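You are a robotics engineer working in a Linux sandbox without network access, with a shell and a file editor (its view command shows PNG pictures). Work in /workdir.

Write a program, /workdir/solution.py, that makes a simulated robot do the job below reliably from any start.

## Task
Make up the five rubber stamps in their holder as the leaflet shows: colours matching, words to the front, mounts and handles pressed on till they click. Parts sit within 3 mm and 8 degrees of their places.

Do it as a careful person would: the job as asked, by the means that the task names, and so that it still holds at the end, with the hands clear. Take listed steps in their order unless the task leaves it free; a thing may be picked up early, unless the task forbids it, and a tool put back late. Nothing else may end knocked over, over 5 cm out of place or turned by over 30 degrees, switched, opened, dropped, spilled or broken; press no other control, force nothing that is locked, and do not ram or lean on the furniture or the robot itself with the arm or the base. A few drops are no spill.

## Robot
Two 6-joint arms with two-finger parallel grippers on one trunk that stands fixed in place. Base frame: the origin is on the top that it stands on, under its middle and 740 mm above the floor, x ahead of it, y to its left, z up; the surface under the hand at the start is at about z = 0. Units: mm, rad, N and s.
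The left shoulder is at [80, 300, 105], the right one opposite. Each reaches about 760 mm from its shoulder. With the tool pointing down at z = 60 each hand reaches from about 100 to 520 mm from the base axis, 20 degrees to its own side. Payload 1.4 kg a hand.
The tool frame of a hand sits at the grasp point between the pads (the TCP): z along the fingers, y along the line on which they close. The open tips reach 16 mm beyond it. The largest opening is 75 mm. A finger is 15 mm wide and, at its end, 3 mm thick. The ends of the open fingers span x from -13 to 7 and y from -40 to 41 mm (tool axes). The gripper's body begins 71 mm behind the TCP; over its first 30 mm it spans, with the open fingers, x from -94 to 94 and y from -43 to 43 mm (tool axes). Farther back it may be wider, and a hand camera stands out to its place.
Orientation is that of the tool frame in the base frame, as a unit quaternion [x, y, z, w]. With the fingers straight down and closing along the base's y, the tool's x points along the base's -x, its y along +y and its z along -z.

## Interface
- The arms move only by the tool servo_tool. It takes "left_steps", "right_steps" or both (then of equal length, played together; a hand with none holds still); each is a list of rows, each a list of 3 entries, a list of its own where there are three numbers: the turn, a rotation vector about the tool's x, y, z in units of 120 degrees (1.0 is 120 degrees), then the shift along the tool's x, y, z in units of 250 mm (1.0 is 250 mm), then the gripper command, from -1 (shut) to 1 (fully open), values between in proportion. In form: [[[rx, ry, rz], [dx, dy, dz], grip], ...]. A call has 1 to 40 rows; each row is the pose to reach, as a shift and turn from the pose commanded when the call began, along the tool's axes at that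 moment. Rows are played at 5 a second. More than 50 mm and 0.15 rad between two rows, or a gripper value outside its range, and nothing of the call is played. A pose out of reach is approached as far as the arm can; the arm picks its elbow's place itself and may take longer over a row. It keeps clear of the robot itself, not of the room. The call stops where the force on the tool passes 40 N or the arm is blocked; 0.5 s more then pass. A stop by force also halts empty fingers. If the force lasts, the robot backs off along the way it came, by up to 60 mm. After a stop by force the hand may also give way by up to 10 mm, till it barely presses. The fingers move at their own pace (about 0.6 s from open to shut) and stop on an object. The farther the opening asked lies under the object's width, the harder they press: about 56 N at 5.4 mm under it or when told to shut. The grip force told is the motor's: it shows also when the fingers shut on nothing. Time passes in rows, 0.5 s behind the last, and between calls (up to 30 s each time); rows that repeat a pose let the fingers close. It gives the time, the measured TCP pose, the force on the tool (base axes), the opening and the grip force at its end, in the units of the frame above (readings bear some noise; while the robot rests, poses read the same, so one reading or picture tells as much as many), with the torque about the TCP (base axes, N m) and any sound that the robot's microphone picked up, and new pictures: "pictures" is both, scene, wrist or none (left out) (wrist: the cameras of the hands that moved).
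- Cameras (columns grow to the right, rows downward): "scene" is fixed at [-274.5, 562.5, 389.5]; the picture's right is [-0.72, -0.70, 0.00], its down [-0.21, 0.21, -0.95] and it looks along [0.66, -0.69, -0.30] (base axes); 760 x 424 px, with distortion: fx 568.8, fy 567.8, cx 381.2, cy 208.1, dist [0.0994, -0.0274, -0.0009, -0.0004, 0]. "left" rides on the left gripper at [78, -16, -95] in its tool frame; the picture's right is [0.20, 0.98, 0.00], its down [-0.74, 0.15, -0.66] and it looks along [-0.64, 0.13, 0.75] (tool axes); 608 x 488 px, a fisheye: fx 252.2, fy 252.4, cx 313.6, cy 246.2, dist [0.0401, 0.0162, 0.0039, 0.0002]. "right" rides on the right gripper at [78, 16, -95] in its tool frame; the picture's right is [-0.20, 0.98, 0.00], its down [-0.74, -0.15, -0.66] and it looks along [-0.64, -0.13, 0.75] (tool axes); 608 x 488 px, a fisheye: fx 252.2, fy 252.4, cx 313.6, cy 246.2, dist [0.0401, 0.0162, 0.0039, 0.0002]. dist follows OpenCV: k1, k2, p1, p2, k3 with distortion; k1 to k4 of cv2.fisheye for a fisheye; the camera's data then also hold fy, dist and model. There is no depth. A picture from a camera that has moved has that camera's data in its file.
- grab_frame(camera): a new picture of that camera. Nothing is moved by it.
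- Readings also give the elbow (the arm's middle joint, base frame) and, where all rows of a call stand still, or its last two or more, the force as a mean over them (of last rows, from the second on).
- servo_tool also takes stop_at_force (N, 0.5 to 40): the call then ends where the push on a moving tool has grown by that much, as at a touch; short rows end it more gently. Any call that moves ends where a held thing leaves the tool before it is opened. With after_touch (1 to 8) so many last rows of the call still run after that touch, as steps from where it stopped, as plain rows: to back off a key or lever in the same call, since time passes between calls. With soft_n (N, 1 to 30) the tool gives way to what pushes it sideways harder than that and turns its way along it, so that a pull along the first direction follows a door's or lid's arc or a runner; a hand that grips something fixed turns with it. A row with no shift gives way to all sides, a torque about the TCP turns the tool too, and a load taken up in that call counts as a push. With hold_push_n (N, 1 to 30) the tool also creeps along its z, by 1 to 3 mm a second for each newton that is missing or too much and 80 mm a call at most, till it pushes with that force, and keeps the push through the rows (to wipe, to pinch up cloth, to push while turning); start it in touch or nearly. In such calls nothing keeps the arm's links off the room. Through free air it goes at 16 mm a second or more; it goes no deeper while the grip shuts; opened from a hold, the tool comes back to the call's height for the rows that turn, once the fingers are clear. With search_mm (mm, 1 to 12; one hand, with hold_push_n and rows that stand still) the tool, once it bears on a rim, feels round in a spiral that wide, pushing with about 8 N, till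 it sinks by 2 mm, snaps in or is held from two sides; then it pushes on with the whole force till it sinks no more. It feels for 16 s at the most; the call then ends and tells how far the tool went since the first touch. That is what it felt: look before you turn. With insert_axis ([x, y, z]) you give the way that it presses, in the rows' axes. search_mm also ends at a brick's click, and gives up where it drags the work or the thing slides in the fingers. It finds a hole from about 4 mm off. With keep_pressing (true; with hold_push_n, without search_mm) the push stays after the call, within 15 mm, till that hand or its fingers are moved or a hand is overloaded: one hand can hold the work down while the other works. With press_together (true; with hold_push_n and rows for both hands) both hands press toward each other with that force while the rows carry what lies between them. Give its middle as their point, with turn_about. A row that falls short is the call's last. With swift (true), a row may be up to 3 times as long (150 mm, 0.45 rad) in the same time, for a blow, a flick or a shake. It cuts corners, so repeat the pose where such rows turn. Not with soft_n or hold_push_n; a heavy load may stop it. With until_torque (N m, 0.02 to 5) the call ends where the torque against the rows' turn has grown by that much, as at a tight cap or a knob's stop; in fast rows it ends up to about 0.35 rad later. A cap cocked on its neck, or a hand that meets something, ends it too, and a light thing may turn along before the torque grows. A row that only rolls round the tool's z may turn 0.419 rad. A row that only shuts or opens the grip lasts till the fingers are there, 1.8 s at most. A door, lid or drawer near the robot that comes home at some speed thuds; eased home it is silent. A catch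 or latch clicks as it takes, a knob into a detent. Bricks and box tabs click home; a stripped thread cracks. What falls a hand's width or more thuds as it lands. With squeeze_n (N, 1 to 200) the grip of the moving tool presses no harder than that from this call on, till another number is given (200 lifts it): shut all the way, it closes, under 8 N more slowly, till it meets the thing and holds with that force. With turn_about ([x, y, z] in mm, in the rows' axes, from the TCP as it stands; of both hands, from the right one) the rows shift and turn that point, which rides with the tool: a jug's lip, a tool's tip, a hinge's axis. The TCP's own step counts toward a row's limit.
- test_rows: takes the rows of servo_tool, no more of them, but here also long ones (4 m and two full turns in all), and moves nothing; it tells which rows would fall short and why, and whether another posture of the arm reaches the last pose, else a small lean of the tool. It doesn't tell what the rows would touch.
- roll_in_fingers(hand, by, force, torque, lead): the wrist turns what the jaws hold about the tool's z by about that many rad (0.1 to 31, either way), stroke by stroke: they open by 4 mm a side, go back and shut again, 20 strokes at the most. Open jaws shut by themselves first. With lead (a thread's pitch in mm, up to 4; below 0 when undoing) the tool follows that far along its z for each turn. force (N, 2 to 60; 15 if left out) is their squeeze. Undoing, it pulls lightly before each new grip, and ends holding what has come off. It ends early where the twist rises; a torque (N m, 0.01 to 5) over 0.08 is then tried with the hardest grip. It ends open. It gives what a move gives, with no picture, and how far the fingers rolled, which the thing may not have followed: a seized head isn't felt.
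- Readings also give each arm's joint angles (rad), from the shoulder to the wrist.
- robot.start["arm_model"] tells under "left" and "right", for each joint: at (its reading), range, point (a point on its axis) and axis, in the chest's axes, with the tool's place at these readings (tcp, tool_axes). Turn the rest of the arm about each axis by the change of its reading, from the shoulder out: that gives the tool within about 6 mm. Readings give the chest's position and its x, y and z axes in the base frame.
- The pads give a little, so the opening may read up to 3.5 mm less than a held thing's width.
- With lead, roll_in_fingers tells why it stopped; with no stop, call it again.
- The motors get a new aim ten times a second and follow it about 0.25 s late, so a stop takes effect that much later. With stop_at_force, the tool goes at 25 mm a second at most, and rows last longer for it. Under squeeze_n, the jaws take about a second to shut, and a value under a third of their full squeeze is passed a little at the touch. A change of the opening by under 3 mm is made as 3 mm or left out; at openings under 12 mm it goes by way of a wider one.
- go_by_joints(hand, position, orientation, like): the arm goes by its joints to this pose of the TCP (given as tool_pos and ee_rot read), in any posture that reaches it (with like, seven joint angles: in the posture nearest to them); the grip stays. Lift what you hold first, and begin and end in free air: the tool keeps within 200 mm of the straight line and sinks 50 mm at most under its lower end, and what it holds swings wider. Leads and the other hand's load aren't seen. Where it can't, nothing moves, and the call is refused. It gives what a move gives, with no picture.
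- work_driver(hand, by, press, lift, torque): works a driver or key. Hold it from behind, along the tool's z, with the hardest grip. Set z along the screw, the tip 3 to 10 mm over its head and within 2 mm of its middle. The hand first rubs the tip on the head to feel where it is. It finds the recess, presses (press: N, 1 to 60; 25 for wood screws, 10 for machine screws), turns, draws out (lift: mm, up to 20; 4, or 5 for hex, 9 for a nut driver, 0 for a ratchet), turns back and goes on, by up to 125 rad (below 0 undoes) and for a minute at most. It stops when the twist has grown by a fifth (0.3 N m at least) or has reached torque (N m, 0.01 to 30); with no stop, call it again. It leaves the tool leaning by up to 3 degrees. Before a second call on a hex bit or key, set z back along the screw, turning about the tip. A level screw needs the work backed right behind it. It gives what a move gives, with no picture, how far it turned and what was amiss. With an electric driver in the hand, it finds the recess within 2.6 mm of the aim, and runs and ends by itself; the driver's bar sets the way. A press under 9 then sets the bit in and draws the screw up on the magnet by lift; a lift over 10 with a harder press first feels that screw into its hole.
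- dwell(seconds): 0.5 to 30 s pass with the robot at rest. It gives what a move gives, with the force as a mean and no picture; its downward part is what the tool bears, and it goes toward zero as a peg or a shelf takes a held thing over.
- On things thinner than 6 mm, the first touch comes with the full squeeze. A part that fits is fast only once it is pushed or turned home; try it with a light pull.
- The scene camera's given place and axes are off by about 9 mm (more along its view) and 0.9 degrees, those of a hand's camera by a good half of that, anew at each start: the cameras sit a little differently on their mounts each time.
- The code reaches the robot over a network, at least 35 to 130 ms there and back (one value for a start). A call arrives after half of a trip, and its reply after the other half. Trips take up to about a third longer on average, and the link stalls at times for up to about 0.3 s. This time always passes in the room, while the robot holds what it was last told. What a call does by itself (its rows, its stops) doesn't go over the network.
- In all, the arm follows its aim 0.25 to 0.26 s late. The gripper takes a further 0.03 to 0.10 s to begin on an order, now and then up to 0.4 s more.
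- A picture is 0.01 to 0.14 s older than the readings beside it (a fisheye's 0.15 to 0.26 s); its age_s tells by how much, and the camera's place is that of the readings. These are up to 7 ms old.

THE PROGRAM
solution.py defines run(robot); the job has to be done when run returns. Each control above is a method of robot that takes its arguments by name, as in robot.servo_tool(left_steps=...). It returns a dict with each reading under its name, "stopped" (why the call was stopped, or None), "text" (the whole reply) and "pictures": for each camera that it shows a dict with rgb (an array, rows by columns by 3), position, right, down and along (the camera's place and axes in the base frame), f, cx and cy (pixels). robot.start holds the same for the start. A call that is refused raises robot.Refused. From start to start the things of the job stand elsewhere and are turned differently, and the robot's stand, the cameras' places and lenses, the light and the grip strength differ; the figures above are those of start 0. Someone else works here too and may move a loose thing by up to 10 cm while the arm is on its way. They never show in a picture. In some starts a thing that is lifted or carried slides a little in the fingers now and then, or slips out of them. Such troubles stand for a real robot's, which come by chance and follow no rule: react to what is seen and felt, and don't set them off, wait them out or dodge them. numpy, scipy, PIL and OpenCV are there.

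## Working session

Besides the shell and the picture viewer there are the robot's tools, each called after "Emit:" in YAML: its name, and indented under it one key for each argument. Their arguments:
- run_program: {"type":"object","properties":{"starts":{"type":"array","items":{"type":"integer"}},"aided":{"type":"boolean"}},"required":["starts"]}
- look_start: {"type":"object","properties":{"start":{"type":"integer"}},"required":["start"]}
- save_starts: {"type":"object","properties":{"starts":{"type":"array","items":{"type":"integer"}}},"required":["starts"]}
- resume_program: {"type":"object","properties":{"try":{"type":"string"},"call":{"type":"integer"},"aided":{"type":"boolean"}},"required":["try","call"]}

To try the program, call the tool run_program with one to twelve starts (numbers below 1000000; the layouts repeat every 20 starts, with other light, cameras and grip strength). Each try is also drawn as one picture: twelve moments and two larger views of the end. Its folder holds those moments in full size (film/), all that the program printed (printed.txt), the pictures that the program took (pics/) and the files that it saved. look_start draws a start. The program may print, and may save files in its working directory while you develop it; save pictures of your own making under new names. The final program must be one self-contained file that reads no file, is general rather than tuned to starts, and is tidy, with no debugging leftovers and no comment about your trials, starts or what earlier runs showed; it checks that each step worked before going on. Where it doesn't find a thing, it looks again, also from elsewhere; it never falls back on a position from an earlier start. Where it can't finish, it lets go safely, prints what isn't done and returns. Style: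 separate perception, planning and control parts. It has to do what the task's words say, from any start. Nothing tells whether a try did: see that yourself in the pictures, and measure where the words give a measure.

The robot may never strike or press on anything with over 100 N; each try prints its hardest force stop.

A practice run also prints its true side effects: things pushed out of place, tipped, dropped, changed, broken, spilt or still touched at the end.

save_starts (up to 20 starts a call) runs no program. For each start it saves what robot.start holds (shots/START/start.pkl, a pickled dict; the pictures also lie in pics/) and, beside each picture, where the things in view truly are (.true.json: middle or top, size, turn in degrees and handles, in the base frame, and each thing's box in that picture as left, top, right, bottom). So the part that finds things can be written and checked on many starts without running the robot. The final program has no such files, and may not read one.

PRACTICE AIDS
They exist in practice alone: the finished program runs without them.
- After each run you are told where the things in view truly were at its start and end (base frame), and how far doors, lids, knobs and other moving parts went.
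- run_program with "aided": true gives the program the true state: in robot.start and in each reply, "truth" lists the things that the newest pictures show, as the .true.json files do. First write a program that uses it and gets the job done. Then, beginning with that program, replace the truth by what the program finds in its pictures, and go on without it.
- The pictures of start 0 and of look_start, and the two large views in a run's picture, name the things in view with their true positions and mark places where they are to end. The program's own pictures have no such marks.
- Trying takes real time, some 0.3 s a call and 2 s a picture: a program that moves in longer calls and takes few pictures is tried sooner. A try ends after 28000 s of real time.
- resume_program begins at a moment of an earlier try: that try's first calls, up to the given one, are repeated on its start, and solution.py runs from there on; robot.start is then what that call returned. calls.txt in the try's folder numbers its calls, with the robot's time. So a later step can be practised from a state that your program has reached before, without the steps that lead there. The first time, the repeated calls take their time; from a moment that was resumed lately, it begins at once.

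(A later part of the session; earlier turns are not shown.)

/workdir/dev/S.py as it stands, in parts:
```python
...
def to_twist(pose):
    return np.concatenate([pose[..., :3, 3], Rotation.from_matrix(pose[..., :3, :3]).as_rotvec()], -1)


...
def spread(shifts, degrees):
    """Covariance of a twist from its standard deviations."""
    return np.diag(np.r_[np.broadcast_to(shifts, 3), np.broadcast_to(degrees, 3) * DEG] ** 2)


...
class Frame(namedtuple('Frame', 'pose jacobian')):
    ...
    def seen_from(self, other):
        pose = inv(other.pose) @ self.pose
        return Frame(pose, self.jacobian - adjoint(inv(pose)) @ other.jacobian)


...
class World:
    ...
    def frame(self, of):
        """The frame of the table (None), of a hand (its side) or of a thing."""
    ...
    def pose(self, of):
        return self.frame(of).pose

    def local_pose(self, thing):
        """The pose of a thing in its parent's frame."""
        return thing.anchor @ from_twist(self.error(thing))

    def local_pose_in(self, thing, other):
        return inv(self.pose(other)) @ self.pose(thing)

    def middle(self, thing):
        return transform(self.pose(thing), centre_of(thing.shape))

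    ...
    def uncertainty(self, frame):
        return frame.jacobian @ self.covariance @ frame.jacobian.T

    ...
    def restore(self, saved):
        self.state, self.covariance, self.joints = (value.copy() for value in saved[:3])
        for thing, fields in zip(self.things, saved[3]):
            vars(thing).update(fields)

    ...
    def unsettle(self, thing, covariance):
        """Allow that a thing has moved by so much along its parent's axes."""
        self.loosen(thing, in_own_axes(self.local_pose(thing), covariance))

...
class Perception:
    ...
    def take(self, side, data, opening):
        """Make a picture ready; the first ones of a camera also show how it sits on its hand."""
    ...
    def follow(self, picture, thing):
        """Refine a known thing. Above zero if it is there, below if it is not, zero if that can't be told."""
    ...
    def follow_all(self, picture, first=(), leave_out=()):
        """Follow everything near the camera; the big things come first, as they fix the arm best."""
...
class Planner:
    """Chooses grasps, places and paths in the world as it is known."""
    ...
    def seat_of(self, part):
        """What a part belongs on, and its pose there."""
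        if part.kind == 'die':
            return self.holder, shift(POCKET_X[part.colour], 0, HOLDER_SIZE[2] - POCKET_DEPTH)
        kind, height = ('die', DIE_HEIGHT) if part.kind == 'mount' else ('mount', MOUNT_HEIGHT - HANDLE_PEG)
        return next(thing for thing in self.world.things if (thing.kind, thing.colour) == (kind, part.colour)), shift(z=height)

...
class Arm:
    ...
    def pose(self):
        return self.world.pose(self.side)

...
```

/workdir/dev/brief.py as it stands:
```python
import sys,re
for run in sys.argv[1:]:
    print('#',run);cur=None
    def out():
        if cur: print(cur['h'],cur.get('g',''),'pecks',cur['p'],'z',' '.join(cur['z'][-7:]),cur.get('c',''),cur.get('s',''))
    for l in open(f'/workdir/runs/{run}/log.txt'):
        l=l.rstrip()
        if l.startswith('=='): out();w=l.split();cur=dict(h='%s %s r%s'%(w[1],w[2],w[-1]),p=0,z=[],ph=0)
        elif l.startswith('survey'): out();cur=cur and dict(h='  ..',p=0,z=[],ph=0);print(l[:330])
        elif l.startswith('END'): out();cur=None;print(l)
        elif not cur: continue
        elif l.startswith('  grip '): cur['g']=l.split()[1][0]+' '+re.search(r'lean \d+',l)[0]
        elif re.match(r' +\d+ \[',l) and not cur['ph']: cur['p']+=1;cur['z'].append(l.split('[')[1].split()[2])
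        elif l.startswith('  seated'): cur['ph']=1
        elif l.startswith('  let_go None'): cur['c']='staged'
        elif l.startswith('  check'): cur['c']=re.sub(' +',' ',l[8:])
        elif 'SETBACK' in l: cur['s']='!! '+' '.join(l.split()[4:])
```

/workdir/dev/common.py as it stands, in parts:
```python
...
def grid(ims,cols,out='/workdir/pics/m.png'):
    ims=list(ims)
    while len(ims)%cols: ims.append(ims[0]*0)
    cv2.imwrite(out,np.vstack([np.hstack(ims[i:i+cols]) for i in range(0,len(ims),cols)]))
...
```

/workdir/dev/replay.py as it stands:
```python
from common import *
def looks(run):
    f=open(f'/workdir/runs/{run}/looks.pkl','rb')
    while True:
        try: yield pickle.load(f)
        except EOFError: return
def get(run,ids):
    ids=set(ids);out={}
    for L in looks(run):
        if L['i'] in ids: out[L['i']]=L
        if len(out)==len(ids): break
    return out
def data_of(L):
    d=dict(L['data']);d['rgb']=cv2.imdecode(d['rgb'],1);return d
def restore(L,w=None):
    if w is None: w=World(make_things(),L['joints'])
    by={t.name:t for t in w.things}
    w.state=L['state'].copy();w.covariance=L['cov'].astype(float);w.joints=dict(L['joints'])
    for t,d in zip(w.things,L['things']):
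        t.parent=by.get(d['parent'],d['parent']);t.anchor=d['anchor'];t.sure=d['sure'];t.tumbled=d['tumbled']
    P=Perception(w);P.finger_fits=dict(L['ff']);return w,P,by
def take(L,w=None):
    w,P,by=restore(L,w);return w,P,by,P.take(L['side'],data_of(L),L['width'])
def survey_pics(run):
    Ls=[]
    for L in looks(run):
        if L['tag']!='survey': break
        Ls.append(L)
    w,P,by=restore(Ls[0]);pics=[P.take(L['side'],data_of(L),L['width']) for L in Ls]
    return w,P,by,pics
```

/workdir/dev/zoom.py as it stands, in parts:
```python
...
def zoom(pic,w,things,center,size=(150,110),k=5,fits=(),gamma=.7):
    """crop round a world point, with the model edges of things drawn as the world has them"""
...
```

```bash
cd /workdir; python dev/brief.py 023_start3 023_start5 023_start10 | cut -c1-190
```

```text
# 023_start3
survey leaflet 2.97 [ 590. -179.] -88; blue die [143, 142, 144, 143] d7 a-0 [('left', [-0.7, 0.2, 0.2, 2.5, -1.8, 4.3]), ('right', [0.4, 0.4, 0.1, 0.2, 1.3, -0.4])] {'left': 8, 'right': 7}
blue die r1003 l lean 0 pecks 2 z 5.2 1.5 True [-0.4 0.2 -0. -0. -0.3 -2.3] 
red die r1046 l lean 0 pecks 33 z 3.5 3.4 2.9 3.5 2.6 3.6 -16.4 staged !! it does not go in
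red die r1149 r lean 0 pecks 33 z 3.8 2.7 2.8 3.6 2.7 3.1 -16. staged !! it does not go in
red die r1337 r lean 0 pecks 2 z 3.7 0.6 True [ 0.5 0.4 -0.1 -0.1 0.1 -0.1] 
green die r1368 l lean 14 pecks 4 z 1.9 2.1 4.4 2.2 True [-0.2 0.1 -0.1 -0.2 -0.2 -0.6] 
yellow die r1411 r lean 0 pecks 4 z 3.7 3.3 2.7 1.1 True [ 0.1 -0.4 -0. 0.1 0.2 0. ] 
white die r1451 r lean 7 pecks 2 z 5. 0.4 True [ 0.1 0.4 0.1 -0. 0. -0.1] 
blue mount r1486 r lean 0 pecks 1 z 1. True [ 0.4 -0.2 -0.1 -0. 0.3 0.5] 
red mount r1525 r lean 0 pecks 1 z 1.1 True [-0.2 -0.1 -0. -0. 0. -0. ] 
green mount r1568 r lean 0 pecks 2 z 5.2 0.9 True [ 0.3 0.1 0. -0.1 0. 0.2] 
yellow mount r1608 r lean 0 pecks 1 z 1. True [-0. -0. 0. -0.1 0.1 -0. ] 
white mount r1640 r lean 0 pecks 1 z 0.9 True [ 0.2 -0.4 -0.1 0. 0. -0.1] 
blue handle r1671 r lean 0 pecks 1 z 1.2 True [ 0.1 -0. 0. 0.1 0.3 -15. ] 
red handle r1702 r lean 0 pecks 1 z 1.4 True [ 0.3 0.1 0.1 -0.6 -0.3 -165. ] 
green handle r1734 r lean 7 pecks 1 z 0.5 True [ 0.2 0.1 0. -0. 0.2 105. ] 
yellow handle r1766 r lean 7 pecks 1 z 0.7 True [ 0.2 0.1 0. 0.3 0.4 -45. ] 
white handle r1796 r lean 7 pecks 0 z   !! it has moved
white handle r1806 r lean 7 pecks 1 z 0.3 True [ 0. 0.2 0.1 -0.1 0.2 -90. ] 
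END cpu 182 real 1841 calls 739 looks 115
# 023_start5
survey leaflet 3.14 [ 624. -135.] -90; red die [107, 102, 104, 94] d7 a-1 [('left', [-0.6, 0.2, 0.1, -4.8, -0.3, 0.1]), ('right', [0.2, -0.1, -0.0, 0.7, 1.1, 1.0])] {'left': 8, 'right': 7}
blue die r984 l lean 14 pecks 2 z 4.6 0.4 True [-0.1 -0.3 -0.1 0.2 -0.1 -0. ] 
red die r1031 l lean 22 pecks 33 z 4.3 4.7 4.5 3.5 4.4 4.5 -14.9 staged !! it does not go in
red die r1140 r lean 0 pecks 2 z 3.7 0.3 True [ 0.5 -0.4 -0.1 0. 0.1 0.3] 
green die r1169 l lean 22 pecks 0 z  staged 
green die r1196 r lean 0 pecks 2 z 3.6 1.1 True [ 0.3 0.2 -0.1 -0. 0.1 -0.7] 
yellow die r1312 l lean 7 pecks 0 z  staged 
yellow die r1343 r lean 0 pecks 2 z 4. 2.2 True [ 0.6 -0.2 -0. -0. 0.1 -0. ] 
white die r1379 r lean 0 pecks 3 z 3.6 2.6 1.4 True [ 0.1 0.5 0. -0.1 0. -0.1] 
blue mount r1421 r lean 0 pecks 1 z 1.8 True [ 0.4 0.5 0.2 -0.3 0. -1.2] 
red mount r1456 r lean 0 pecks 4 z 5.1 5.2 5.3 0.8 True [-0.2 0.7 0.1 -0.2 -0.1 -0.2] 
green mount r1503 r lean 0 pecks 1 z 0.8 True [ 0.2 0.2 0. -0.1 0.1 -0.3] 
yellow mount r1541 r lean 0 pecks 1 z 0.5 True [-0.1 0.3 -0. -0.1 -0.3 0.1] 
white mount r1580 r lean 0 pecks 1 z -26.4 staged !! the holder is not where it was
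white mount r1619 r lean 0 pecks 1 z -26.3 staged !! the holder is not where it was
white mount r1658 r lean 0 pecks 1 z 0.5 True [-0.1 -0.3 0.1 0.2 -0.2 -0. ] 
blue handle r1691 r lean 7 pecks 1 z 1. True [ 0.4 -0.1 -0. -0. 0.1 -120. ] 
red handle r1723 r lean 10 pecks 1 z 1.5 True [-0.1 -0. 0. 0.2 -0.9 30. ] 
green handle r1756 r lean 0 pecks 30 z 9.1 9.1 8.9 9.1 9.1 9.1 -33.8 staged !! it does not go in
green handle r1871  pecks 0 z   !! it is not where it was seen
green handle r1910  pecks 0 z   !! no hand can take it
green handle r1965  pecks 0 z   !! no hand can take it
yellow handle r1969 r lean 7 pecks 1 z 0.4 True [ 0.2 -0.1 0. 0.1 -0.2 135. ] 
white handle r2001 r lean 0 pecks 1 z 1. True [ 0.3 -0.2 0.1 -0.1 0.1 -165. ] 
green handle r2033  pecks 0 z   !! no hand can take it
green handle r2037  pecks 0 z   !! no hand can take it
green handle r2041  pecks 0 z   !! no hand can take it
green handle r2045  pecks 0 z   !! no hand can take it
END cpu 240 real 2051 calls 909 looks 148
# 023_start10
survey leaflet 2.96 [ 639. -117.] -89; yellow die [44, 53, 52, 58] d4 a87 [('left', [-1.0, 0.1, 0.3, -3.9, -1.3, 1.8]), ('right', [0.6, -0.1, 0.0, -0.9, 2.6, 1.7])] {'left': 8, 'right': 7}
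blue die r991 l lean 7 pecks 2 z 5.1 1.5 True [ 0.3 -0. -0.1 0.2 -0.2 -0.4] 
red die r1037 l lean 7 pecks 0 z  staged 
red die r1071 r lean 0 pecks 5 z 0.3 2.6 2.7 2.4 -0. True [-0.2 -0.4 -0.1 0. -0. 0.2] 
green die r1115 l lean 7 pecks 0 z  staged 
green die r1145 r lean 0 pecks 4 z 1.1 2.2 2.2 1. True [ 0. -0.3 -0.1 0.1 0.1 0.1] 
yellow die r1181 l lean 22 pecks 0 z  staged 
yellow die r1296 r lean 0 pecks 3 z 3.1 2.7 0.6 True [-0.3 0.3 0.1 -0.2 -0.2 -0.3] 
white die r1331 r lean 7 pecks 2 z -0.2 -0.1 True [-0.2 -0.2 -0. 0. -0. 0.3] 
blue mount r1368 r lean 0 pecks 1 z 1.6 True [-0.3 0.1 -0. -0.1 -0.2 -0.5] 
red mount r1406 r lean 0 pecks 1 z 1.6 True [-0.2 0.3 0. -0.2 -0. 0.3] 
green mount r1443 r lean 0 pecks 1 z 1.1 True [-0.1 0.3 0.1 -0.2 -0.1 -0.3] 
yellow mount r1478 r lean 0 pecks 1 z 0. True [ 0.1 -0.3 -0.1 0.1 0.1 0.5] 
white mount r1516 r lean 0 pecks 1 z 0.5 True [-0. -0.2 -0. -0.1 -0. 0.1] 
blue handle r1559 r lean 7 pecks 3 z 10.2 10.2 2. True [ -0. 0. 0. -0. -0.1 -30. ] 
red handle r1601 r lean 10 pecks 4 z 9.5 8.9 8.2 6.9 False [ 0. 0. 0. 0. 0. 15.] !! it is not in its place
red handle r1650  pecks 0 z   
survey leaflet 2.96 [ 637. -118.] -89; blue die [69, 4, -10, 1] d386 a-27; red die [149, 147, 150, 148] d221 a153; green die [93, 89, 91, 91] d372 a-178; yellow die [44, 53, 52, 58] d558 a16
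  ..  pecks 0 z   
survey leaflet 2.96 [ 637. -117.] -89; blue die [69, 4, -10, 1] d386 a-27; red die [149, 147, 150, 148] d221 a153; green die [93, 89, 91, 91] d372 a-178; yellow die [44, 53, 52, 58] d558 a16
  ..  pecks 0 z   !! it is not to be found
red handle r1765  pecks 0 z   
survey leaflet 2.96 [ 637. -117.] -89; blue die [69, 4, -10, 1] d386 a-27; red die [149, 147, 150, 148] d221 a153; green die [93, 89, 91, 91] d372 a-178; yellow die [44, 53, 52, 58] d558 a16
  ..  pecks 0 z   !! it is not to be found
red handle r1856  pecks 0 z   !! no hand can take it
green handle r1888 r lean 7 pecks 1 z 0.9 True [ 0. 0.1 0. -0.1 -0.5 165. ] 
yellow handle r1921 r lean 7 pecks 2 z 8.2 -0.1 True [-0.7 -0.1 0.1 -0.3 0. 15. ] 
white handle r1954 r lean 7 pecks 1 z 0.9 True [ 0.2 0. 0. 0.1 0.3 -60. ] 
red handle r1985  pecks 0 z   !! no hand can take it
red handle r1992  pecks 0 z   !! there is no place to look from
red handle r1992  pecks 0 z   !! there is no place to look from
red handle r1992  pecks 0 z   !! there is no place to look from
END cpu 258 real 1995 calls 891 looks 165
```

```bash
cd /workdir; python dev/brief.py 023_start12 023_start15 023_start16 023_start17| cut -c1-150 | grep -v 'pecks [12] z.*True'; sed -n '/== red die/,/SETBACK/p' runs/023_start3/log.txt | cut -c1-150 | head -64
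```

```text
# 023_start12
survey leaflet 2.23 [489. 111.] -43; white die [42, 28, 1, 20] d7 a89 [('left', [-0.2, 0.0, 0.3, -1.0, -0.7, -1.9]), ('right', [-0.2, 0.2, -0.0, 1.8, 
blue die r997 l lean 0 pecks 9 z 3.5 3.4 3.6 3.4 1.9 3.8 1.7 True [ 0.5 0.2 -0.1 -0. 0.1 0.1] 
red die r1058 r lean 0 pecks 3 z 2.8 2.9 1. True [-0.4 -0.4 -0.1 -0. -0.1 0.2] 
white die r1170 l lean 10 pecks 0 z  staged 
white die r1285 r lean 0 pecks 33 z 3.5 3.3 3.6 2.5 3.7 3. -16.2 staged !! it does not go in
red mount r1467 r lean 30 pecks 0 z  staged 
END cpu 186 real 1810 calls 712 looks 112
# 023_start15
survey leaflet 2.40 [499.  89.] -45; white die [22, 21, -39, -11] d10 a92; blue mount [40, 65, 40, -9] d129 a103; yellow mount MISSING [-12] [('left',
blue die r993 l lean 14 pecks 4 z 4.6 3.6 4.1 1.3 True [-0. -0.3 -0. -0.1 -0.1 -0.2] 
yellow die r1116 r lean 0 pecks 0 z  staged 
white die r1177 l lean 30 pecks 0 z  staged 
blue mount r1331 r lean 37 pecks 0 z  staged 
red mount r1393 r lean 44 pecks 0 z  staged 
yellow mount r1491  pecks 0 z   
survey leaflet 2.40 [501.  90.] -44; blue die [123, 123, 124, -37] d313 a-61; red die [85, 86, 85, -36] d201 a-0; green die [130, 131, 133, 131] d332 
  .. r lean 22 pecks 0 z  staged 
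END cpu 196 real 1795 calls 743 looks 125
# 023_start16
survey leaflet 2.62 [562. -21.] -47; blue die [109, 109, 108, 110] d8 a-1; yellow die [144, 142, 143, 143] d6 a-0 [('left', [-0.3, -0.3, 0.1, -4.5, 2.
green die r1078 l lean 0 pecks 0 z  staged 
red mount r1352 r lean 44 pecks 0 z  staged 
END cpu 180 real 1708 calls 626 looks 104
# 023_start17
survey leaflet 2.84 [ 637. -233.] -90; white mount [78, 78, 87, 83] d5 a5 [('left', [-0.4, 0.4, 0.2, 2.2, 2.3, 4.1]), ('right', [0.4, 0.2, 0.2, 2.3, 0
blue die r1029 r lean 10 pecks 14 z 3.2 2.1 2. 1.9 3.6 1.9 1.9 True [-0.6 0.1 -0. 0. -0.1 -0.1] 
red die r1097 r lean 0 pecks 3 z 3.5 2.7 0.1 True [ 0.4 0. -0.1 -0.1 0.1 -0.1] 
green die r1134 l lean 22 pecks 0 z  staged 
== red die call 83 t 0 real 1046
  look 19 l view<locate dr:42/42 R:72/74 dg:28/36 dy:16/16
  look 20 l pick H:25/40 dr:42/42 dg:47/47
  grip left [231. 250.  21.] lean 0 w 50.0 hold [-0.  -0.  21.4] room 0.57
  look 21 l grip dr:42/42 dg:45/47
  gripped 49.0 inhand [-0.  -0.3  1.3 -0.2 -0.1 -0. ]
  look 22 l check_hold<check_hold dr:36/36 H:171/203 R:53/55 db:35/43
    before [ 0.6  1.8 45.2  0.1 -0.8  0.6] after [ 1.5  0.8 43.5  0.1 -0.8  1.1] inhand [ 0.2 -0.9  1.9 -0.2 -0.2 -0. ] w 49.0
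  look 23 l check_hold<check_hold dr:36/36 H:153/199 db:32/49
    before [ 0.3 -0.4  8.  -0.2  0.2 -0.2] after [ 0.2 -2.1  7.6 -0.1  0.1 -0.4] inhand [ 0.2 -0.8  2.1 -0.2 -0.2  0. ] w 49.0
      109 [ 2.3  2.8  3.  -0.1 -0.3  0. ] F [ 0.8 -1.6  3.8] 
      110 [ 0.6  0.9  3.   0.2 -0.3  0.2] F [ 0.  -1.9  3.6] 
      111 [ 0.6 -0.5  2.3 -0.  -0.4  0.2] F [-0.1 -1.3  2.7] 
      112 [ 0.5 -0.4  2.3 -0.  -0.5  0.2] F [-0.3 -1.3  3. ] 
      113 [ 0.3  0.1  2.6  0.1 -0.4 -0. ] F [-0.7 -1.   2.2] 
      114 [-1.3 -0.2  3.2  0.1 -0.2  0.2] F [-0.2 -1.4  4. ] 
      115 [-0.5  0.2  3.5  0.1 -0.5  0.2] F [ 0.3 -1.3  3.6] 
  look 24 l check_hold<check_hold dr:36/36 H:155/198 db:35/49
    before [-0.  -0.9  8.  -0.  -0.3 -0.4] after [-0.5 -1.7  7.6 -0.  -0.3 -0.4] inhand [ 0.3 -0.6  2.3 -0.1 -0.3  0.1] w 49.0
      120 [ 3.2  3.2  3.5 -0.1 -0.3  0.1] F [ 1.6 -2.2  3.7] 
      121 [ 0.6  1.1  3.4 -0.1 -0.3  0.3] F [-0.4  0.2  2.7] 
      122 [-1.  -0.   3.4 -0.2  0.2  0.3] F [ 0.5 -1.6  3.1] 
      123 [-0.1 -0.2  2.6 -0.2  0.1  0.4] F [-0.6 -0.1  2.6] 
      124 [ 1.2 -0.4  2.6 -0.1  0.   0.3] F [ 0.2 -1.8  3.5] 
      125 [ 0.3 -1.7  2.4 -0.   0.   0.3] F [-0.5 -0.9  3.6] 
      126 [-0.4  0.7  3.2 -0.   0.1  0.4] F [ 0.  -1.7  1.9] 
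      127 [ 0.5 -0.7  2.5  0.1 -0.1  0.3] F [ 0.3 -1.3  2.3] 
      128 [-1.8 -1.7  3.5 -0.3  0.   0.4] F [ 0.5 -2.1  4.8] 
      129 [-1.4 -0.7  3.6 -0.2  0.   0.1] F [ 0.5 -1.6  3.5] 
  look 25 l check_hold<check_hold dr:36/36 H:157/202 db:34/49
    before [ 0.1  1.   8.8  0.2 -0.2  0.3] after [-0.5  0.6  8.2  0.3 -0.3  0.4] inhand [ 0.2 -0.5  2.6  0.1 -0.3  0.2] w 48.9
      134 [ 2.5  1.8  3.6  0.2 -0.2 -0.2] F [ 0.1 -1.8  4.2] 
      135 [ 0.4 -1.   2.3 -0.2 -0.1 -0.2] F [ 0.6 -1.1  4.2] 
      136 [ 0.1 -0.5  2.7 -0.1 -0.2 -0.1] F [ 0.  -0.1  3.3] 
      137 [-0.5  0.3  3.  -0.1 -0.3 -0.3] F [-0.3 -1.6  2.7] 
      138 [ 0.3  0.1  2.6 -0.1 -0.1 -0.2] F [-0.5 -2.3  2.3] 
      139 [ 0.8  1.5  3.7 -0.  -0.2 -0.1] F [-0.3 -1.3  3.8] 
      140 [-1.2  0.1  3.6  0.1 -0.1 -0.1] F [-0.5 -2.6  5.3] 
      141 [ 1.4 -0.2  2.7 -0.1 -0.1 -0. ] F [ 0.3 -1.1  3.8] 
      142 [-1.2 -0.8  3.8  0.  -0.  -0.2] F [ 0.7 -2.2  4.4] 
      143 [-0.6  1.7  3.5 -0.  -0.2 -0. ] F [ 0.2 -0.6  3.7] 
      144 [-0.3 -1.9  3.4 -0.2 -0.2 -0. ] F [-0.3 -0.4  1.9] 
      145 [ 1.7  0.6  2.9 -0.1 -0.2 -0. ] F [ 0.  -2.1  5.3] 
      146 [-2.1  0.5  3.5 -0.1 -0.1 -0.2] F [-1.3 -1.7  3.4] 
      147 [ 1.6 -1.1  2.6 -0.3 -0.1 -0. ] F [ 0.  -0.1  3.1] 
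      148 [-1.3 -1.5  3.6 -0.2 -0.1 -0. ] F [-0.1 -2.1  4.3] 
  !! SETBACK red die it does not go in
== red die call 161 t 401 real 1149
  look 27 r pick H:62/92 dr:42/42 db:34/42
  grip right [213.  85.  21.] lean 0 w 32.0 hold [ 0.   0.  21.4] room 0.22
  look 28 r grip dr:42/42 H:50/76 db:31/42
  gripped 30.9 inhand [ 0.1 -0.   2.4 -0.   0.1 -0. ]
  look 29 r check_hold<check_hold dr:31/31 H:66/67 R:42/46 L:6/16 db:20/23 dw:30/30 hr:49/54 hy:34/42
    before [-2.4 -0.1 42.1  0.4  0.6  0.2] after [-2.6 -1.1 41.9  0.2  0.7  0.6] inhand [0.9 0.1 2.6 0.  0.3 0. ] w 30.9
  look 30 r check_hold<check_hold dr:30/31 H:58/58 R:39/42 L:4/12 db:18/33 dw:36/38 hr:44/54 hy:17/25
    before [ 0.   0.6  7.9  0.1 -0.1 -0.2] after [ 0.5  0.6  7.7  0.   0.1 -0.2] inhand [ 0.9 -0.   2.7 -0.   0.4  0.1] w 30.9
      185 [ 1.6  1.9  3.7 -0.  -0.1 -0.1] F [-0.1 -0.2  5.7] 
      186 [-0.4 -0.2  2.5 -0.1 -0.2  0.2] F [0.1 0.5 4.5] 
      187 [-0.5  0.2  2.5  0.1  0.1  0.1] F [0.4 0.3 4.7] 
      188 [-0.5  0.6  2.6  0.1  0.2  0.1] F [0.9 0.2 5.1] 
      189 [ 0.5 -0.5  3.7 -0.1 -0.2  0.2] F [0.5 0.9 4.3] 
      190 [ 1.1  0.7  3.4 -0.  -0.2 -0. ] F [0.5 1.1 4.7] 
      191 [ 0.5 -0.   3.5 -0.  -0.3  0.2] F [0.1 0.9 4.6] 
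  look 31 r check_hold<check_hold dr:28/29 H:58/59 R:39/42 L:3/12 db:18/37 dw:36/38 hr:42/54 hy:21/25
```

```bash
cd /workdir; cat > dev/t55.py <<'E'
import re,sys,glob,numpy as np
np.set_printoptions(precision=1,suppress=True,linewidth=220)
rows=[]
for f in sorted(glob.glob('/workdir/runs/%s*/log.txt'%sys.argv[1])):
    cur=None
    for l in open(f):
        if l.startswith('=='): w=l.split();cur=dict(run=f.split('start')[1].split('/')[0],c=w[1],kind=w[2],later=[]);
        elif l.startswith('  grip '): cur['side']=l.split()[1];cur['lean']=int(re.search(r'lean (\d+)',l)[1]);cur['P']=np.fromstring(l.split('[')[1].split(']')[0],sep=' ')
        elif l.startswith('  gripped'): cur['g']=np.fromstring(l.split('[')[1].split(']')[0],sep=' ');rows.append(cur)
        elif l.startswith('    before'): cur['later'].append(np.fromstring(l.split('inhand [')[1].split(']')[0],sep=' '))
for k in ('die','mount','handle'):
    R=[r for r in rows if r['kind']==k and r['later']]
    g=np.array([r['g'] for r in R]);e=np.array([r['later'][min(1,len(r['later'])-1)] for r in R])
    print(k,len(R),'gripped mean',g.mean(0),'sd',g.std(0),'later',e.mean(0),e.std(0))
    print('  z gripped',np.sort(g[:,2]));print('  z later',np.sort(e[:,2]))
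E
python dev/t55.py 023; sed -n '/== red die/,/SETBACK/p' runs/023_start5/log.txt | cut -c1-150 | head -22
```

```text
die 47 gripped mean [ 0.  0.  1.  0. -0.  0.] sd [0.5 0.5 0.9 0.2 0.2 0. ] later [ 0.  -0.1  1.1  0.  -0.  -0. ] [0.7 0.4 0.8 0.2 0.2 0.2]
  z gripped [-1.4 -1.1 -0.5 -0.4 -0.   0.1  0.2  0.2  0.3  0.3  0.4  0.4  0.5  0.5  0.5  0.5  0.5  0.5  0.6  0.6  0.7  0.7  0.8  0.8  1.   1.1  1.1  1.2  1.3  1.4  1.5  1.5  1.5  1.5  1.6  1.6  1.7  1.8  1.8  1.9  1.9  2.2  2.3
  2.3  2.4  2.5  2.7]
  z later [-0.4 -0.3  0.2  0.2  0.3  0.4  0.4  0.4  0.5  0.5  0.6  0.6  0.6  0.6  0.6  0.6  0.6  0.6  0.6  0.7  0.8  0.9  1.   1.   1.   1.2  1.2  1.2  1.2  1.2  1.3  1.6  1.6  1.6  1.7  1.8  1.8  1.9  2.   2.   2.1  2.1  2.2
  2.6  2.7  2.7  3.2]
mount 37 gripped mean [-0.1  0.1  0.7  0.   0.  -0.4] sd [0.5 0.7 1.1 0.2 0.2 2.2] later [-0.  -0.2  0.7  0.1  0.1 -0.5] [0.6 0.7 1.  0.3 0.4 2.1]
  z gripped [-2.6 -1.6 -1.5 -1.4 -0.7 -0.3 -0.1  0.1  0.2  0.3  0.5  0.6  0.6  0.7  0.7  0.8  0.8  0.8  0.8  0.9  0.9  1.   1.   1.1  1.2  1.2  1.5  1.5  1.5  1.6  1.7  1.8  1.8  2.   2.1  2.1  3. ]
  z later [-1.9 -1.  -0.7 -0.6 -0.4 -0.3 -0.2 -0.1  0.1  0.1  0.2  0.3  0.4  0.5  0.6  0.6  0.6  0.6  0.7  0.7  0.8  0.9  1.   1.   1.1  1.1  1.2  1.4  1.6  1.6  1.7  1.8  1.9  2.   2.6  2.7  3. ]
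handle 30 gripped mean [-0.  -0.1  0.7 -0.1  0.   0. ] sd [0.5 0.4 0.6 0.2 0.2 0. ] later [-0.  -0.2  0.7 -0.  -0.  -0. ] [0.7 0.6 0.7 0.6 0.6 0. ]
  z gripped [-0.8 -0.3 -0.2 -0.   0.1  0.2  0.3  0.4  0.4  0.5  0.5  0.5  0.6  0.7  0.7  0.7  0.8  0.8  0.8  0.9  0.9  1.   1.   1.   1.2  1.3  1.4  1.4  1.7  2.3]
  z later [-0.8 -0.3 -0.2  0.1  0.1  0.1  0.1  0.2  0.3  0.3  0.4  0.4  0.5  0.5  0.5  0.5  0.6  0.8  0.8  1.1  1.1  1.1  1.2  1.3  1.4  1.5  1.7  1.7  2.1  2.7]
== red die call 82 t 0 real 1031
  look 19 l view<locate dr:41/50 L:9/16 dg:37/54
  look 20 l pick dr:37/50 L:9/15 dg:44/54 dy:15/16
  grip left [556. 229.  23.] lean 22 w 32.0 hold [-4.1  0.  22.9] room 0.58
  look 21 l grip dr:31/50 L:11/13 dg:53/54
  gripped 31.0 inhand [-0.1 -0.   2.3  0.1 -0.3  0.1]
  look 22 l check_hold<check_hold dr:29/29 H:98/100 R:82/84 L:11/13 db:38/40 hb:47/48 hr:43/49 hy:49/52 hw:52/54
    before [-11.7  -4.   39.5   0.1   0.2   0.2] after [-12.1  -3.6  36.9   0.2   0.1   0.2] inhand [-1.8  0.3  1.6  0.  -0.7 -0. ] w 31.0
  look 23 l check_hold<check_hold dr:29/29 H:89/89 R:66/67 L:3/12 db:33/33 hb:29/31 hr:21/21 hy:40/52 hw:38/48
    before [-1.7 -0.8  6.   0.1  0.2 -0.3] after [-2.5 -1.5  4.5 -0.1  0.4 -0.4] inhand [-2.2  0.2  1.9  0.  -0.7 -0. ] w 31.0
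      111 [ 3.2  1.6  3.4  0.2 -0.4  0.3] F [-0.4 -1.4  1.8] 
      112 [ 1.7  0.5  2.5  0.1 -0.5  0.3] F [ 0.8 -1.3  2.9] 
      113 [ 0.1 -0.   4.4  0.3 -0.4 -0. ] F [ 0.7 -0.8  3. ] 
      114 [ 1.  -0.3  4.6  0.1 -0.4  0.1] F [ 1.2 -2.1  1.5] 
      115 [-0.8 -0.   4.2  0.1 -0.1  0.2] F [ 0.4 -1.8  3.3] 
      116 [ 0.   0.6  3.9 -0.1  0.1  0.2] F [ 0.8 -1.6  4. ] 
      117 [-0.3 -0.8  4.5  0.1 -0.6  0.3] F [ 0.7 -1.   2.5] 
  look 24 l check_hold<check_hold dr:29/29 H:82/88 R:70/70 L:6/13 db:30/30 hb:32/33 hr:21/21 hy:42/52 hw:43/48
    before [ 0.1  0.8  9.   0.1  0.3 -0.4] after [-0.3 -0.5  7.9  0.2  0.5 -0.4] inhand [-2.6  0.1  2.2  0.1 -0.8  0. ] w 31.0
      122 [ 3.6  3.6  4.2  0.  -0.7  0.2] F [ 0.7 -0.9  3. ] 
      123 [-0.  -0.1  4.1 -0.2 -0.2 -0.1] F [ 3.2 -3.4  5. ] 
      124 [ 1.7  0.9  2.9 -0.1 -0.5  0. ] F [ 0.  -1.6  2.3] 
```

```bash
cd /workdir; sed -n '/== green handle/,/SETBACK/p' runs/023_start5/log.txt | cut -c1-170 | head -62 | grep -v '^      [0-9]*[02468] '; echo; sed -n '/== red handle/,/SETBACK/p' runs/023_start10/log.txt | cut -c1-170 | head -24
```

```text
== green handle call 677 t 0 real 1756
  look 108 r pick H:62/99 hg:34/49 R:62/82 L:10/18 dy:18/21 my:86/92 mw:73/78 hy:28/31 hw:38/56
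  grip right [ 439. -288.   59.] lean 0 w 26.6 hold [-0. -0. 53.] room 0.34
  look 109 r grip hg:45/58 H:51/80 R:31/42 L:12/19 dy:19/21 dw:16/18 mg:47/49 my:82/92 mw:73/78 hw:37/46
  gripped 25.2 inhand [ 0.3 -0.   0.8 -0.1 -0.1 -0. ]
  look 110 r check_hold<check_hold hg:28/37 H:82/87 R:101/102 L:10/26 mb:27/33 mr:25/26 mg:59/66 my:11/23 hr:22/34 hy:45/54 hw:54/56
    before [ 1.5  1.2 46.8  0.7 -0.6  0.1] after [ 2.3  0.8 46.8  0.  -0.6 -0. ] inhand [ 0.2 -0.5  1.  -0.8 -0.2 -0. ] w 25.2
  look 111 r check_hold<check_hold hg:30/36 H:73/75 R:85/86 L:14/17 mb:29/31 mr:24/24 mg:38/43 hr:24/34 hy:43/54 hw:54/54
    before [-1.1  1.  13.1  0.1  0.3  0.1] after [-0.7  0.9 13.2 -0.1  0.5  0.1] inhand [-0.  -0.8  1.1 -1.1 -0.  -0.1] w 25.2
      701 [-0.1 -1.   9.4  0.4 -0.2  0.1] F [ 0.7 -1.3  8.7] 
      703 [ 0.3  0.3  9.2  0.8  0.  -0. ] F [ 1.3 -0.8  9. ] 
      705 [ 1.3 -0.1  9.1  0.4 -0.4 -0.2] F [ 1.3 -0.9 10.6] 
  look 112 r check_hold<check_hold hg:31/36 H:75/77 R:85/86 L:13/16 mb:26/29 mr:23/24 mg:22/48 hr:24/34 hy:43/54 hw:54/54
    before [ 0.4 -0.6 12.1 -0.1 -0.  -0. ] after [ 1.4 -1.  11.9 -0.5  0.4 -0.2] inhand [-0.  -1.2  1.  -1.7  0.4 -0.1] w 25.2
      711 [ 0.6 -0.2  9.2  0.3 -0.2  0.1] F [ 1.9 -0.6 10.5] 
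      713 [-1.1 -0.5  9.   0.3 -0.3  0.3] F [ 0.4 -0.4  9.7] 
      715 [ 0.3 -1.3  9.1  0.6 -0.2  0.3] F [ 0.4 -1.7  9.1] 
      717 [-1.3  1.3  9.2  0.5 -0.2  0.5] F [0.7 0.4 9.8] 
      719 [-0.2 -0.8  9.2  0.2 -0.4  0. ] F [ 1.8 -0.5  8.8] 
  look 113 r check_hold<check_hold hg:33/37 H:73/76 R:87/87 L:15/17 mb:29/31 mr:23/24 mg:26/48 hr:25/37 hy:43/54 hw:54/54
    before [-0.5 -1.  13.4 -0.3  0.2  0.1] after [ 0.5 -1.1 13.3 -0.7 -0.5  0. ] inhand [ 0.4 -1.2  1.2 -2.  -0.4 -0.1] w 25.2
      725 [ 0.  -0.4  9.2  0.6 -0.1  0. ] F [ 1.5 -1.4 11.6] 
      727 [ 1.6 -0.3  9.2  0.5 -0.2  0. ] F [ 1.2 -1.2 10. ] 
      729 [1.  2.1 9.1 1.1 0.  0. ] F [-0.6 -1.6  9.8] 
      731 [1.1 1.2 9.  0.9 0.  0. ] F [ 0.4 -1.6 10.9] 
      733 [ 1.  -0.9  9.1  0.8 -0.2 -0.2] F [ 1.1 -0.6 11.3] 
      735 [-1.8 -2.1  9.1  0.6 -0.1  0. ] F [ 1.  -1.8 10.5] 
      737 [ 0.5  0.3  9.1  0.6 -0.1  0. ] F [ 0.6 -0.3 10.5] 
  !! SETBACK green handle it does not go in
== green handle call 750 t 1673 real 1871
  look 115 r pick H:56/79 hg:25/54 R:45/49 mr:17/18 mg:39/59 my:29/44
  look 116 r view<locate H:65/100 hg:24/58 R:48/53 dr:22/23 dw:17/18 mb:29/32 mr:61/71 mg:23/41 my:40/41 mw:62/70 hr:47/54
  look 117 r pick H:71/109 hg:18/56 R:49/52 dr:21/23 dw:17/17 mb:39/47 mr:51/72 my:60/66 mw:63/70 hb:23/23 hr:33/39
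  look 118 r view<locate H:65/101 hg:21/56 R:50/54 L:11/12 dr:20/23 dw:17/17 mb:24/26 mr:54/70 mg:21/34 my:46/47 mw:59/70 hr:48/54
  look 119 l view<locate H:40/86 hg:4/54 R:61/61 L:6/13 dr:23/23 dg:12/17 dw:11/14 mb:25/28 mr:56/80 mg:48/60 my:31/49 mw:26/39 hb:11/12 hr:42/52 hy:35/48 hw:12/15
  look 120 r pick H:65/100 hg:27/58 R:67/67 dr:17/22 dg:7/14 mb:23/27 mr:51/59 mg:55/82 my:51/56 mw:34/38 hr:40/42
  look 121 r view<locate H:67/92 hg:16/57 R:55/60 mr:35/44 mg:45/70 my:11/16 mw:40/45 hr:21/24
  look 122 r pick H:77/112 hg:23/58 R:52/54 L:12/12 dr:17/23 dw:17/17 mb:44/54 mr:52/72 my:71/76 mw:62/70 hb:29/29 hr:33/39
  !! SETBACK green handle it is not where it was seen
== green handle call 781 t 0 real 1910
  look 123 r view<locate H:67/107 hg:27/56 R:54/58 L:13/15 dr:13/20 dw:17/17 mb:27/33 mr:60/71 mg:18/27 my:49/53 mw:64/70 hr:43/54
  look 124 r pick H:61/94 hg:20/58 R:45/49 dr:14/18 dw:17/17 mb:31/37 mr:53/72 mg:11/16 my:45/45 mw:62/70 hr:33/37
  look 125 r view<locate H:64/100 hg:26/56 R:52/56 L:12/13 dr:17/23 dw:17/17 mb:21/28 mr:57/71 mg:25/37 my:46/47 mw:63/70 hr:47/54
  look 126 l view<locate H:73/112 hg:8/61 R:64/64 L:3/13 dr:18/23 dg:8/15 dw:16/18 mb:21/23 mr:68/80 mg:37/62 my:28/32 mw:33/45 hr:45/52 hy:35/48
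  look 127 r view<locate H:49/77 hg:6/52 R:68/69 L:7/18 dr:15/17 dg:11/15 dy:21/21 mr:40/42 mg:70/89 my:82/91 hr:30/32 hy:37/48 hw:34/51
  look 128 r pick H:40/57 hg:1/54 db:17/23 dr:19/24 mb:46/51 mr:43/54 hb:50/51 hr:34/35
  look 129 r view<locate H:75/118 hg:0/52 R:83/83 L:15/16 dy:21/21 dw:14/14 mb:14/39 mr:17/20 mg:43/59 my:70/82 mw:34/41 hb:30/35
  look 130 l view<locate H:82/120 hg:0/56 R:36/36 dr:17/22 mb:50/62 mr:57/69 mg:16/24 hb:44/54 hr:51/54 hy:33/43

== red handle call 529 t 0 real 1601
  look 87 r pick H:28/45 hr:38/41 R:70/74 L:0/15 mb:71/88 hb:51/54 hy:50/56 hw:49/49
  grip right [418.  -3.  59.] lean 10 w 26.6 hold [ 1.2  0.3 52.9] room 0.19
  look 88 r grip hr:39/47 H:42/54 R:42/44 L:0/16 db:9/22 mb:81/89 mr:64/65 mg:17/18 hb:54/54 hy:45/47 hw:22/26
  gripped 25.2 inhand [0.7 0.3 1.7 0.  0.3 0. ]
  look 89 r check_hold<check_hold hr:22/22 H:64/66 R:100/100 L:29/29 mb:20/23 mr:54/60 hb:24/28 hg:34/39 hy:41/51 hw:56/60
    before [ 3.7  3.2 46.1  0.3  0.1  0.3] after [ 2.7  2.6 46.   0.4  0.5  0.4] inhand [0.7 0.7 1.9 0.2 0.8 0. ] w 25.2
  look 90 r check_hold<check_hold hr:20/26 H:68/73 R:94/94 L:23/23 mb:17/20 mr:41/46 hb:26/28 hg:30/33 hy:43/56 hw:50/54
    before [-0.  -0.4 13.9 -0.1 -0.3 -0.1] after [-0.1 -0.1 13.8 -0.3 -0.2 -0.2] inhand [0.5 0.5 2.1 0.1 0.8 0. ] w 25.2
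      553 [-3.8 -0.7  9.5 -0.1  1.   0.3] F [ 0.6 -1.4  8.7] 
      554 [-3.8 -0.1  8.9 -0.3  1.2  0. ] F [ 1.2 -0.4  7.9] 
      555 [-1.7 -0.2  8.2  0.1  1.3  0.2] F [-0.2  0.1  6.6] 
      556 [-1.7  0.2  6.9  0.3  1.3  0.2] F [ 2.7 -0.1  6.7] 
  seated [-1.7  0.2  6.9  0.3  1.3  0.2]
      557 [  4.2  -9.3 -19.7  -2.2  -2.2   1.4] F [0.3 5.9 9. ] 
      558 [  4.5  -9.  -20.2  -2.1  -2.3   1.3] F [-0.2  6.  10.5] 
      559 [  5.   -8.8 -21.   -2.1  -2.3   1.3] F [ 0.   6.1 15.7] 
      560 [  5.7  -9.9 -22.1  -2.1  -2.4   1.3] F [-1.8  7.  18.8] 
      561 [ 0.1 -0.2 -4.  -0.6  0.3  0.4] F [-0.2  0.9 -0.2] 
  let_go red mount [ 288.3 -112.2   30.4] clicks 0
  look 91 r check_seated H:82/85 hr:18/43 R:74/74 L:21/21 mb:19/23 mr:16/45 mg:43/67 my:57/64 mw:36/36 hb:25/28 hy:36/51 hw:54/58
  look 92 r view<check_seated H:79/91 hr:9/34 R:107/108 L:39/39 mb:41/45 mr:18/33 mg:45/49 my:47/62 hg:51/56 hy:52/56 hw:31/38
  look 93 r view<check_seated H:54/75 hr:17/45 R:81/83 L:58/67 db:17/17 dr:10/22 dg:15/20 mb:20/22 mr:32/70 mg:81/89 my:16/21 hb:41/44 hg:49/52 hy:43/50 hw:36/52
  check False [ 0.  0.  0.  0.  0. 15.]
```

```bash
cd /workdir/dev; export OMP_NUM_THREADS=1; cat > t56.py <<'E'
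from zoom import *
ims=[]
for a in sys.argv[1:]:
    run,ids=a.split(':');ids=list(map(int,ids.split(',')));Ls=get(run,ids)
    for i in ids:
        L=Ls[i];w,P,by,pic=take(L);t=by[L['part']];c=Planner(w).seat_of(t)[0];P.follow_all(pic,[by['holder']])
        im=zoom(pic,w,[x for x in (t,c) if x.known and os.environ.get('DOTS')],w.middle(c if os.environ.get('SEAT','1')=='1' else t),(130,110),4);cv2.putText(im,'%s %d'%(run[4:],i),(5,15),0,.5,(0,0,0));ims.append(im)
grid(ims,3)
E
python t56.py 023_start10:90,91,93 023_start5:111,112,113
```

```text
(no output)
```

View /workdir/pics/m.png

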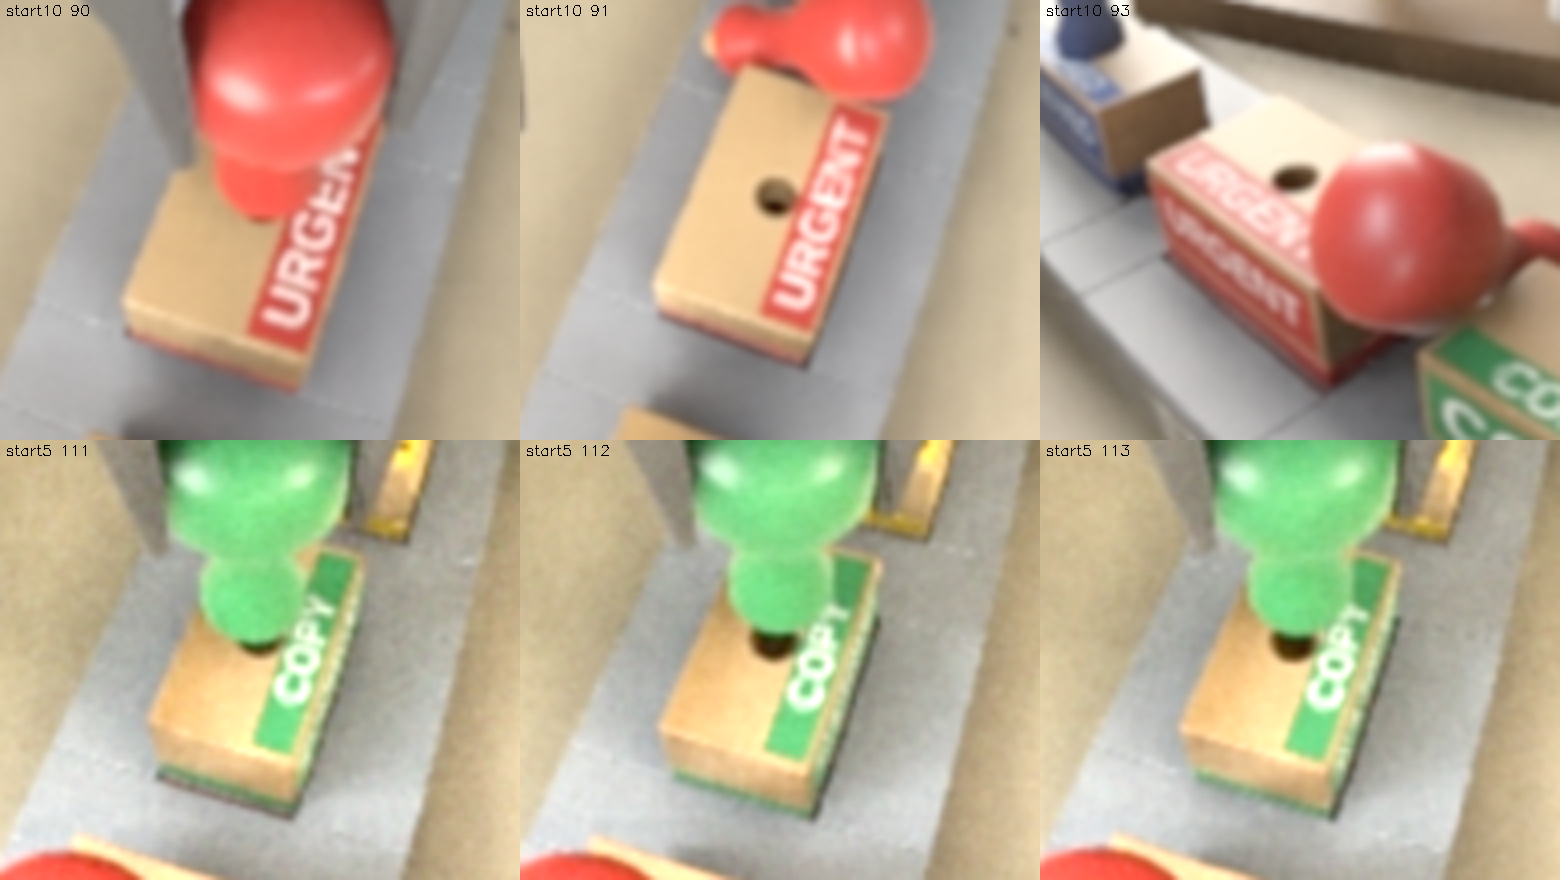

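```bash
cd /workdir/dev; export OMP_NUM_THREADS=1; cat > t57.py <<'E'
from zoom import *
ims=[]
U=np.array([1,1,1,DEG,DEG,DEG])
for a in sys.argv[1:]:
    run,ids=a.split(':');ids=list(map(int,ids.split(',')));Ls=get(run,ids)
    for i in ids:
        L=Ls[i];w,P,by,pic=take(L);t=by[L['part']];c,seat=Planner(w).seat_of(t);w.unsettle(by['holder'],NUDGE);P.follow(pic,by['holder'])
        h0=w.local_pose(t);c0=w.local_pose_in(c,by['holder'])
        w.unsettle(t,spread(1.5,5));w.unsettle(c,spread((1.5,1.5,.5),2));s1=P.follow(pic,t);s2=P.follow(pic,c)
        f=pic.fits
        print(run,i,'handle %d/%d'%(f[t].matched,f[t].seen),(to_twist(w.local_pose(t)@inv(h0))/U).round(1),'mount %d/%d'%(f[c].matched,f[c].seen),(to_twist(inv(c0)@w.local_pose_in(c,by['holder']))/U).round(1),'rel',(to_twist(inv(seat)@w.local_pose_in(t,c))/U).round(1),'sd',np.sqrt(np.diag(w.uncertainty(w.frame(t).seen_from(w.frame(c))))/U**2).round(1))
        im=zoom(pic,w,[t,c],w.middle(t)-Z*20,(130,130),4);cv2.putText(im,'%s %d'%(run[4:],i),(5,15),0,.5,(0,0,0));ims.append(im)
grid(ims,3)
E
python t57.py 023_start5:111,112,113
```

```text
023_start5 111 handle 30/36 [-0.7  0.1  0.3  0.7  1.6  0. ] mount 40/43 [ 0.1 -0.2  0.  -1.  -1.2 -0.3] rel [-0.9  0.2 12.7 -0.   2.7 15.5] sd [0.8 0.4 1.3 1.2 1.4 5.1]
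023_start5 112 handle 33/37 [-1.5  0.1  0.9  0.7  1.6  0. ] mount 46/52 [-1.2  0.1 -0.1 -1.6 -0.9 -0.9] rel [ 3.3 -1.2 11.1  0.5  1.9 15.7] sd [0.8 0.3 1.2 1.2 1.3 5.1]
023_start5 113 handle 33/37 [ 0.2  0.5 -0.1  0.6 -0.8 -0. ] mount 47/52 [-1.2  0.2 -0.1 -1.8 -0.9 -0.5] rel [ 2.3 -1.6 13.4  1.2  0.  15.5] sd [0.8 0.3 1.3 1.3 1.3 5.2]
```

View /workdir/pics/m.png

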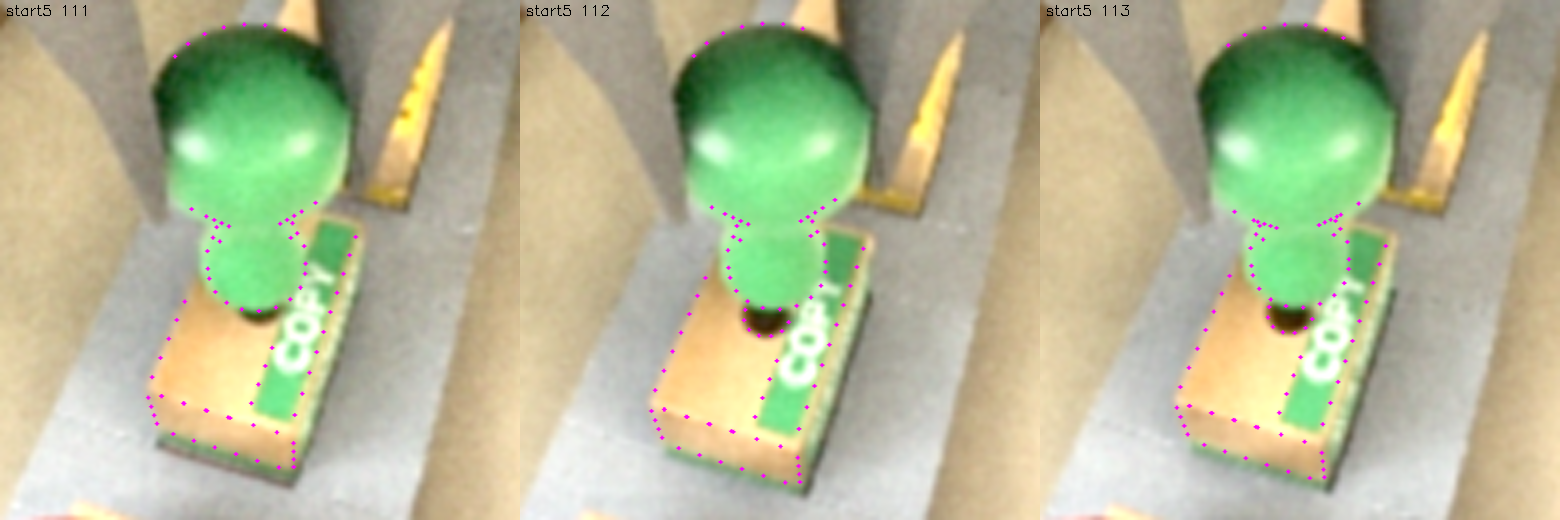

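```bash
cd /workdir/dev; export OMP_NUM_THREADS=1; grep -n 'let_go None' ../runs/023_start5/log.txt | tail -1; cat > t58.py <<'E'
from zoom import *
run=sys.argv[1];name=sys.argv[2];ids=list(map(int,sys.argv[3:]));Ls=get(run,ids+[i+1 for i in ids]);ims=[]
for i in ids:
    w,P,by=restore(Ls[i+1]);t=by[name];M=w.pose(t) if t.known else None
    print(i,Ls[i]['tag'],Ls[i]['call'],M is not None and (w.middle(t).round(),np.degrees(np.arctan2(M[1,2],M[0,2])).round(),M[2,2].round(2)),t.sure)
    if M is None: continue
    pic=P.take(Ls[i]['side'],data_of(Ls[i]),Ls[i]['width']);im=zoom(pic,w,[t],w.middle(t),(130,110),3);cv2.putText(im,str(i),(5,15),0,.5,(0,0,0));ims.append(im)
grid(ims,4)
E
python t58.py 023_start5 'green handle' 115 116 117 118 120 122 124 126 128 130 131 132
```

```text
353:  let_go None [ 185.9 -196.3    1.1] clicks 0
115 pick 753 (array([ 186., -196.,   12.]), np.float64(-172.0), np.float64(0.16)) False
116 view<locate 756 (array([ 196., -191.,   12.]), np.float64(42.0), np.float64(0.16)) True
117 pick 759 (array([ 195., -191.,   12.]), np.float64(42.0), np.float64(0.16)) False
118 view<locate 762 (array([ 195., -191.,   12.]), np.float64(42.0), np.float64(0.16)) False
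120 pick 773 (array([ 189., -223.,   12.]), np.float64(-82.0), np.float64(0.16)) False
122 pick 781 (array([ 195., -187.,   12.]), np.float64(42.0), np.float64(0.16)) False
124 pick 787 (array([ 192., -193.,   12.]), np.float64(37.0), np.float64(0.16)) False
126 view<locate 797 (array([ 192., -193.,   12.]), np.float64(37.0), np.float64(0.16)) False
128 pick 806 (array([ 156., -130.,   12.]), np.float64(-26.0), np.float64(0.16)) False
130 view<locate 815 (array([ 194., -223.,   12.]), np.float64(-73.0), np.float64(0.17)) True
131 pick 820 (array([ 194., -223.,   12.]), np.float64(-73.0), np.float64(0.17)) False
132 view<locate 823 (array([  71., -170.,   12.]), np.float64(-13.0), np.float64(0.16)) False
```

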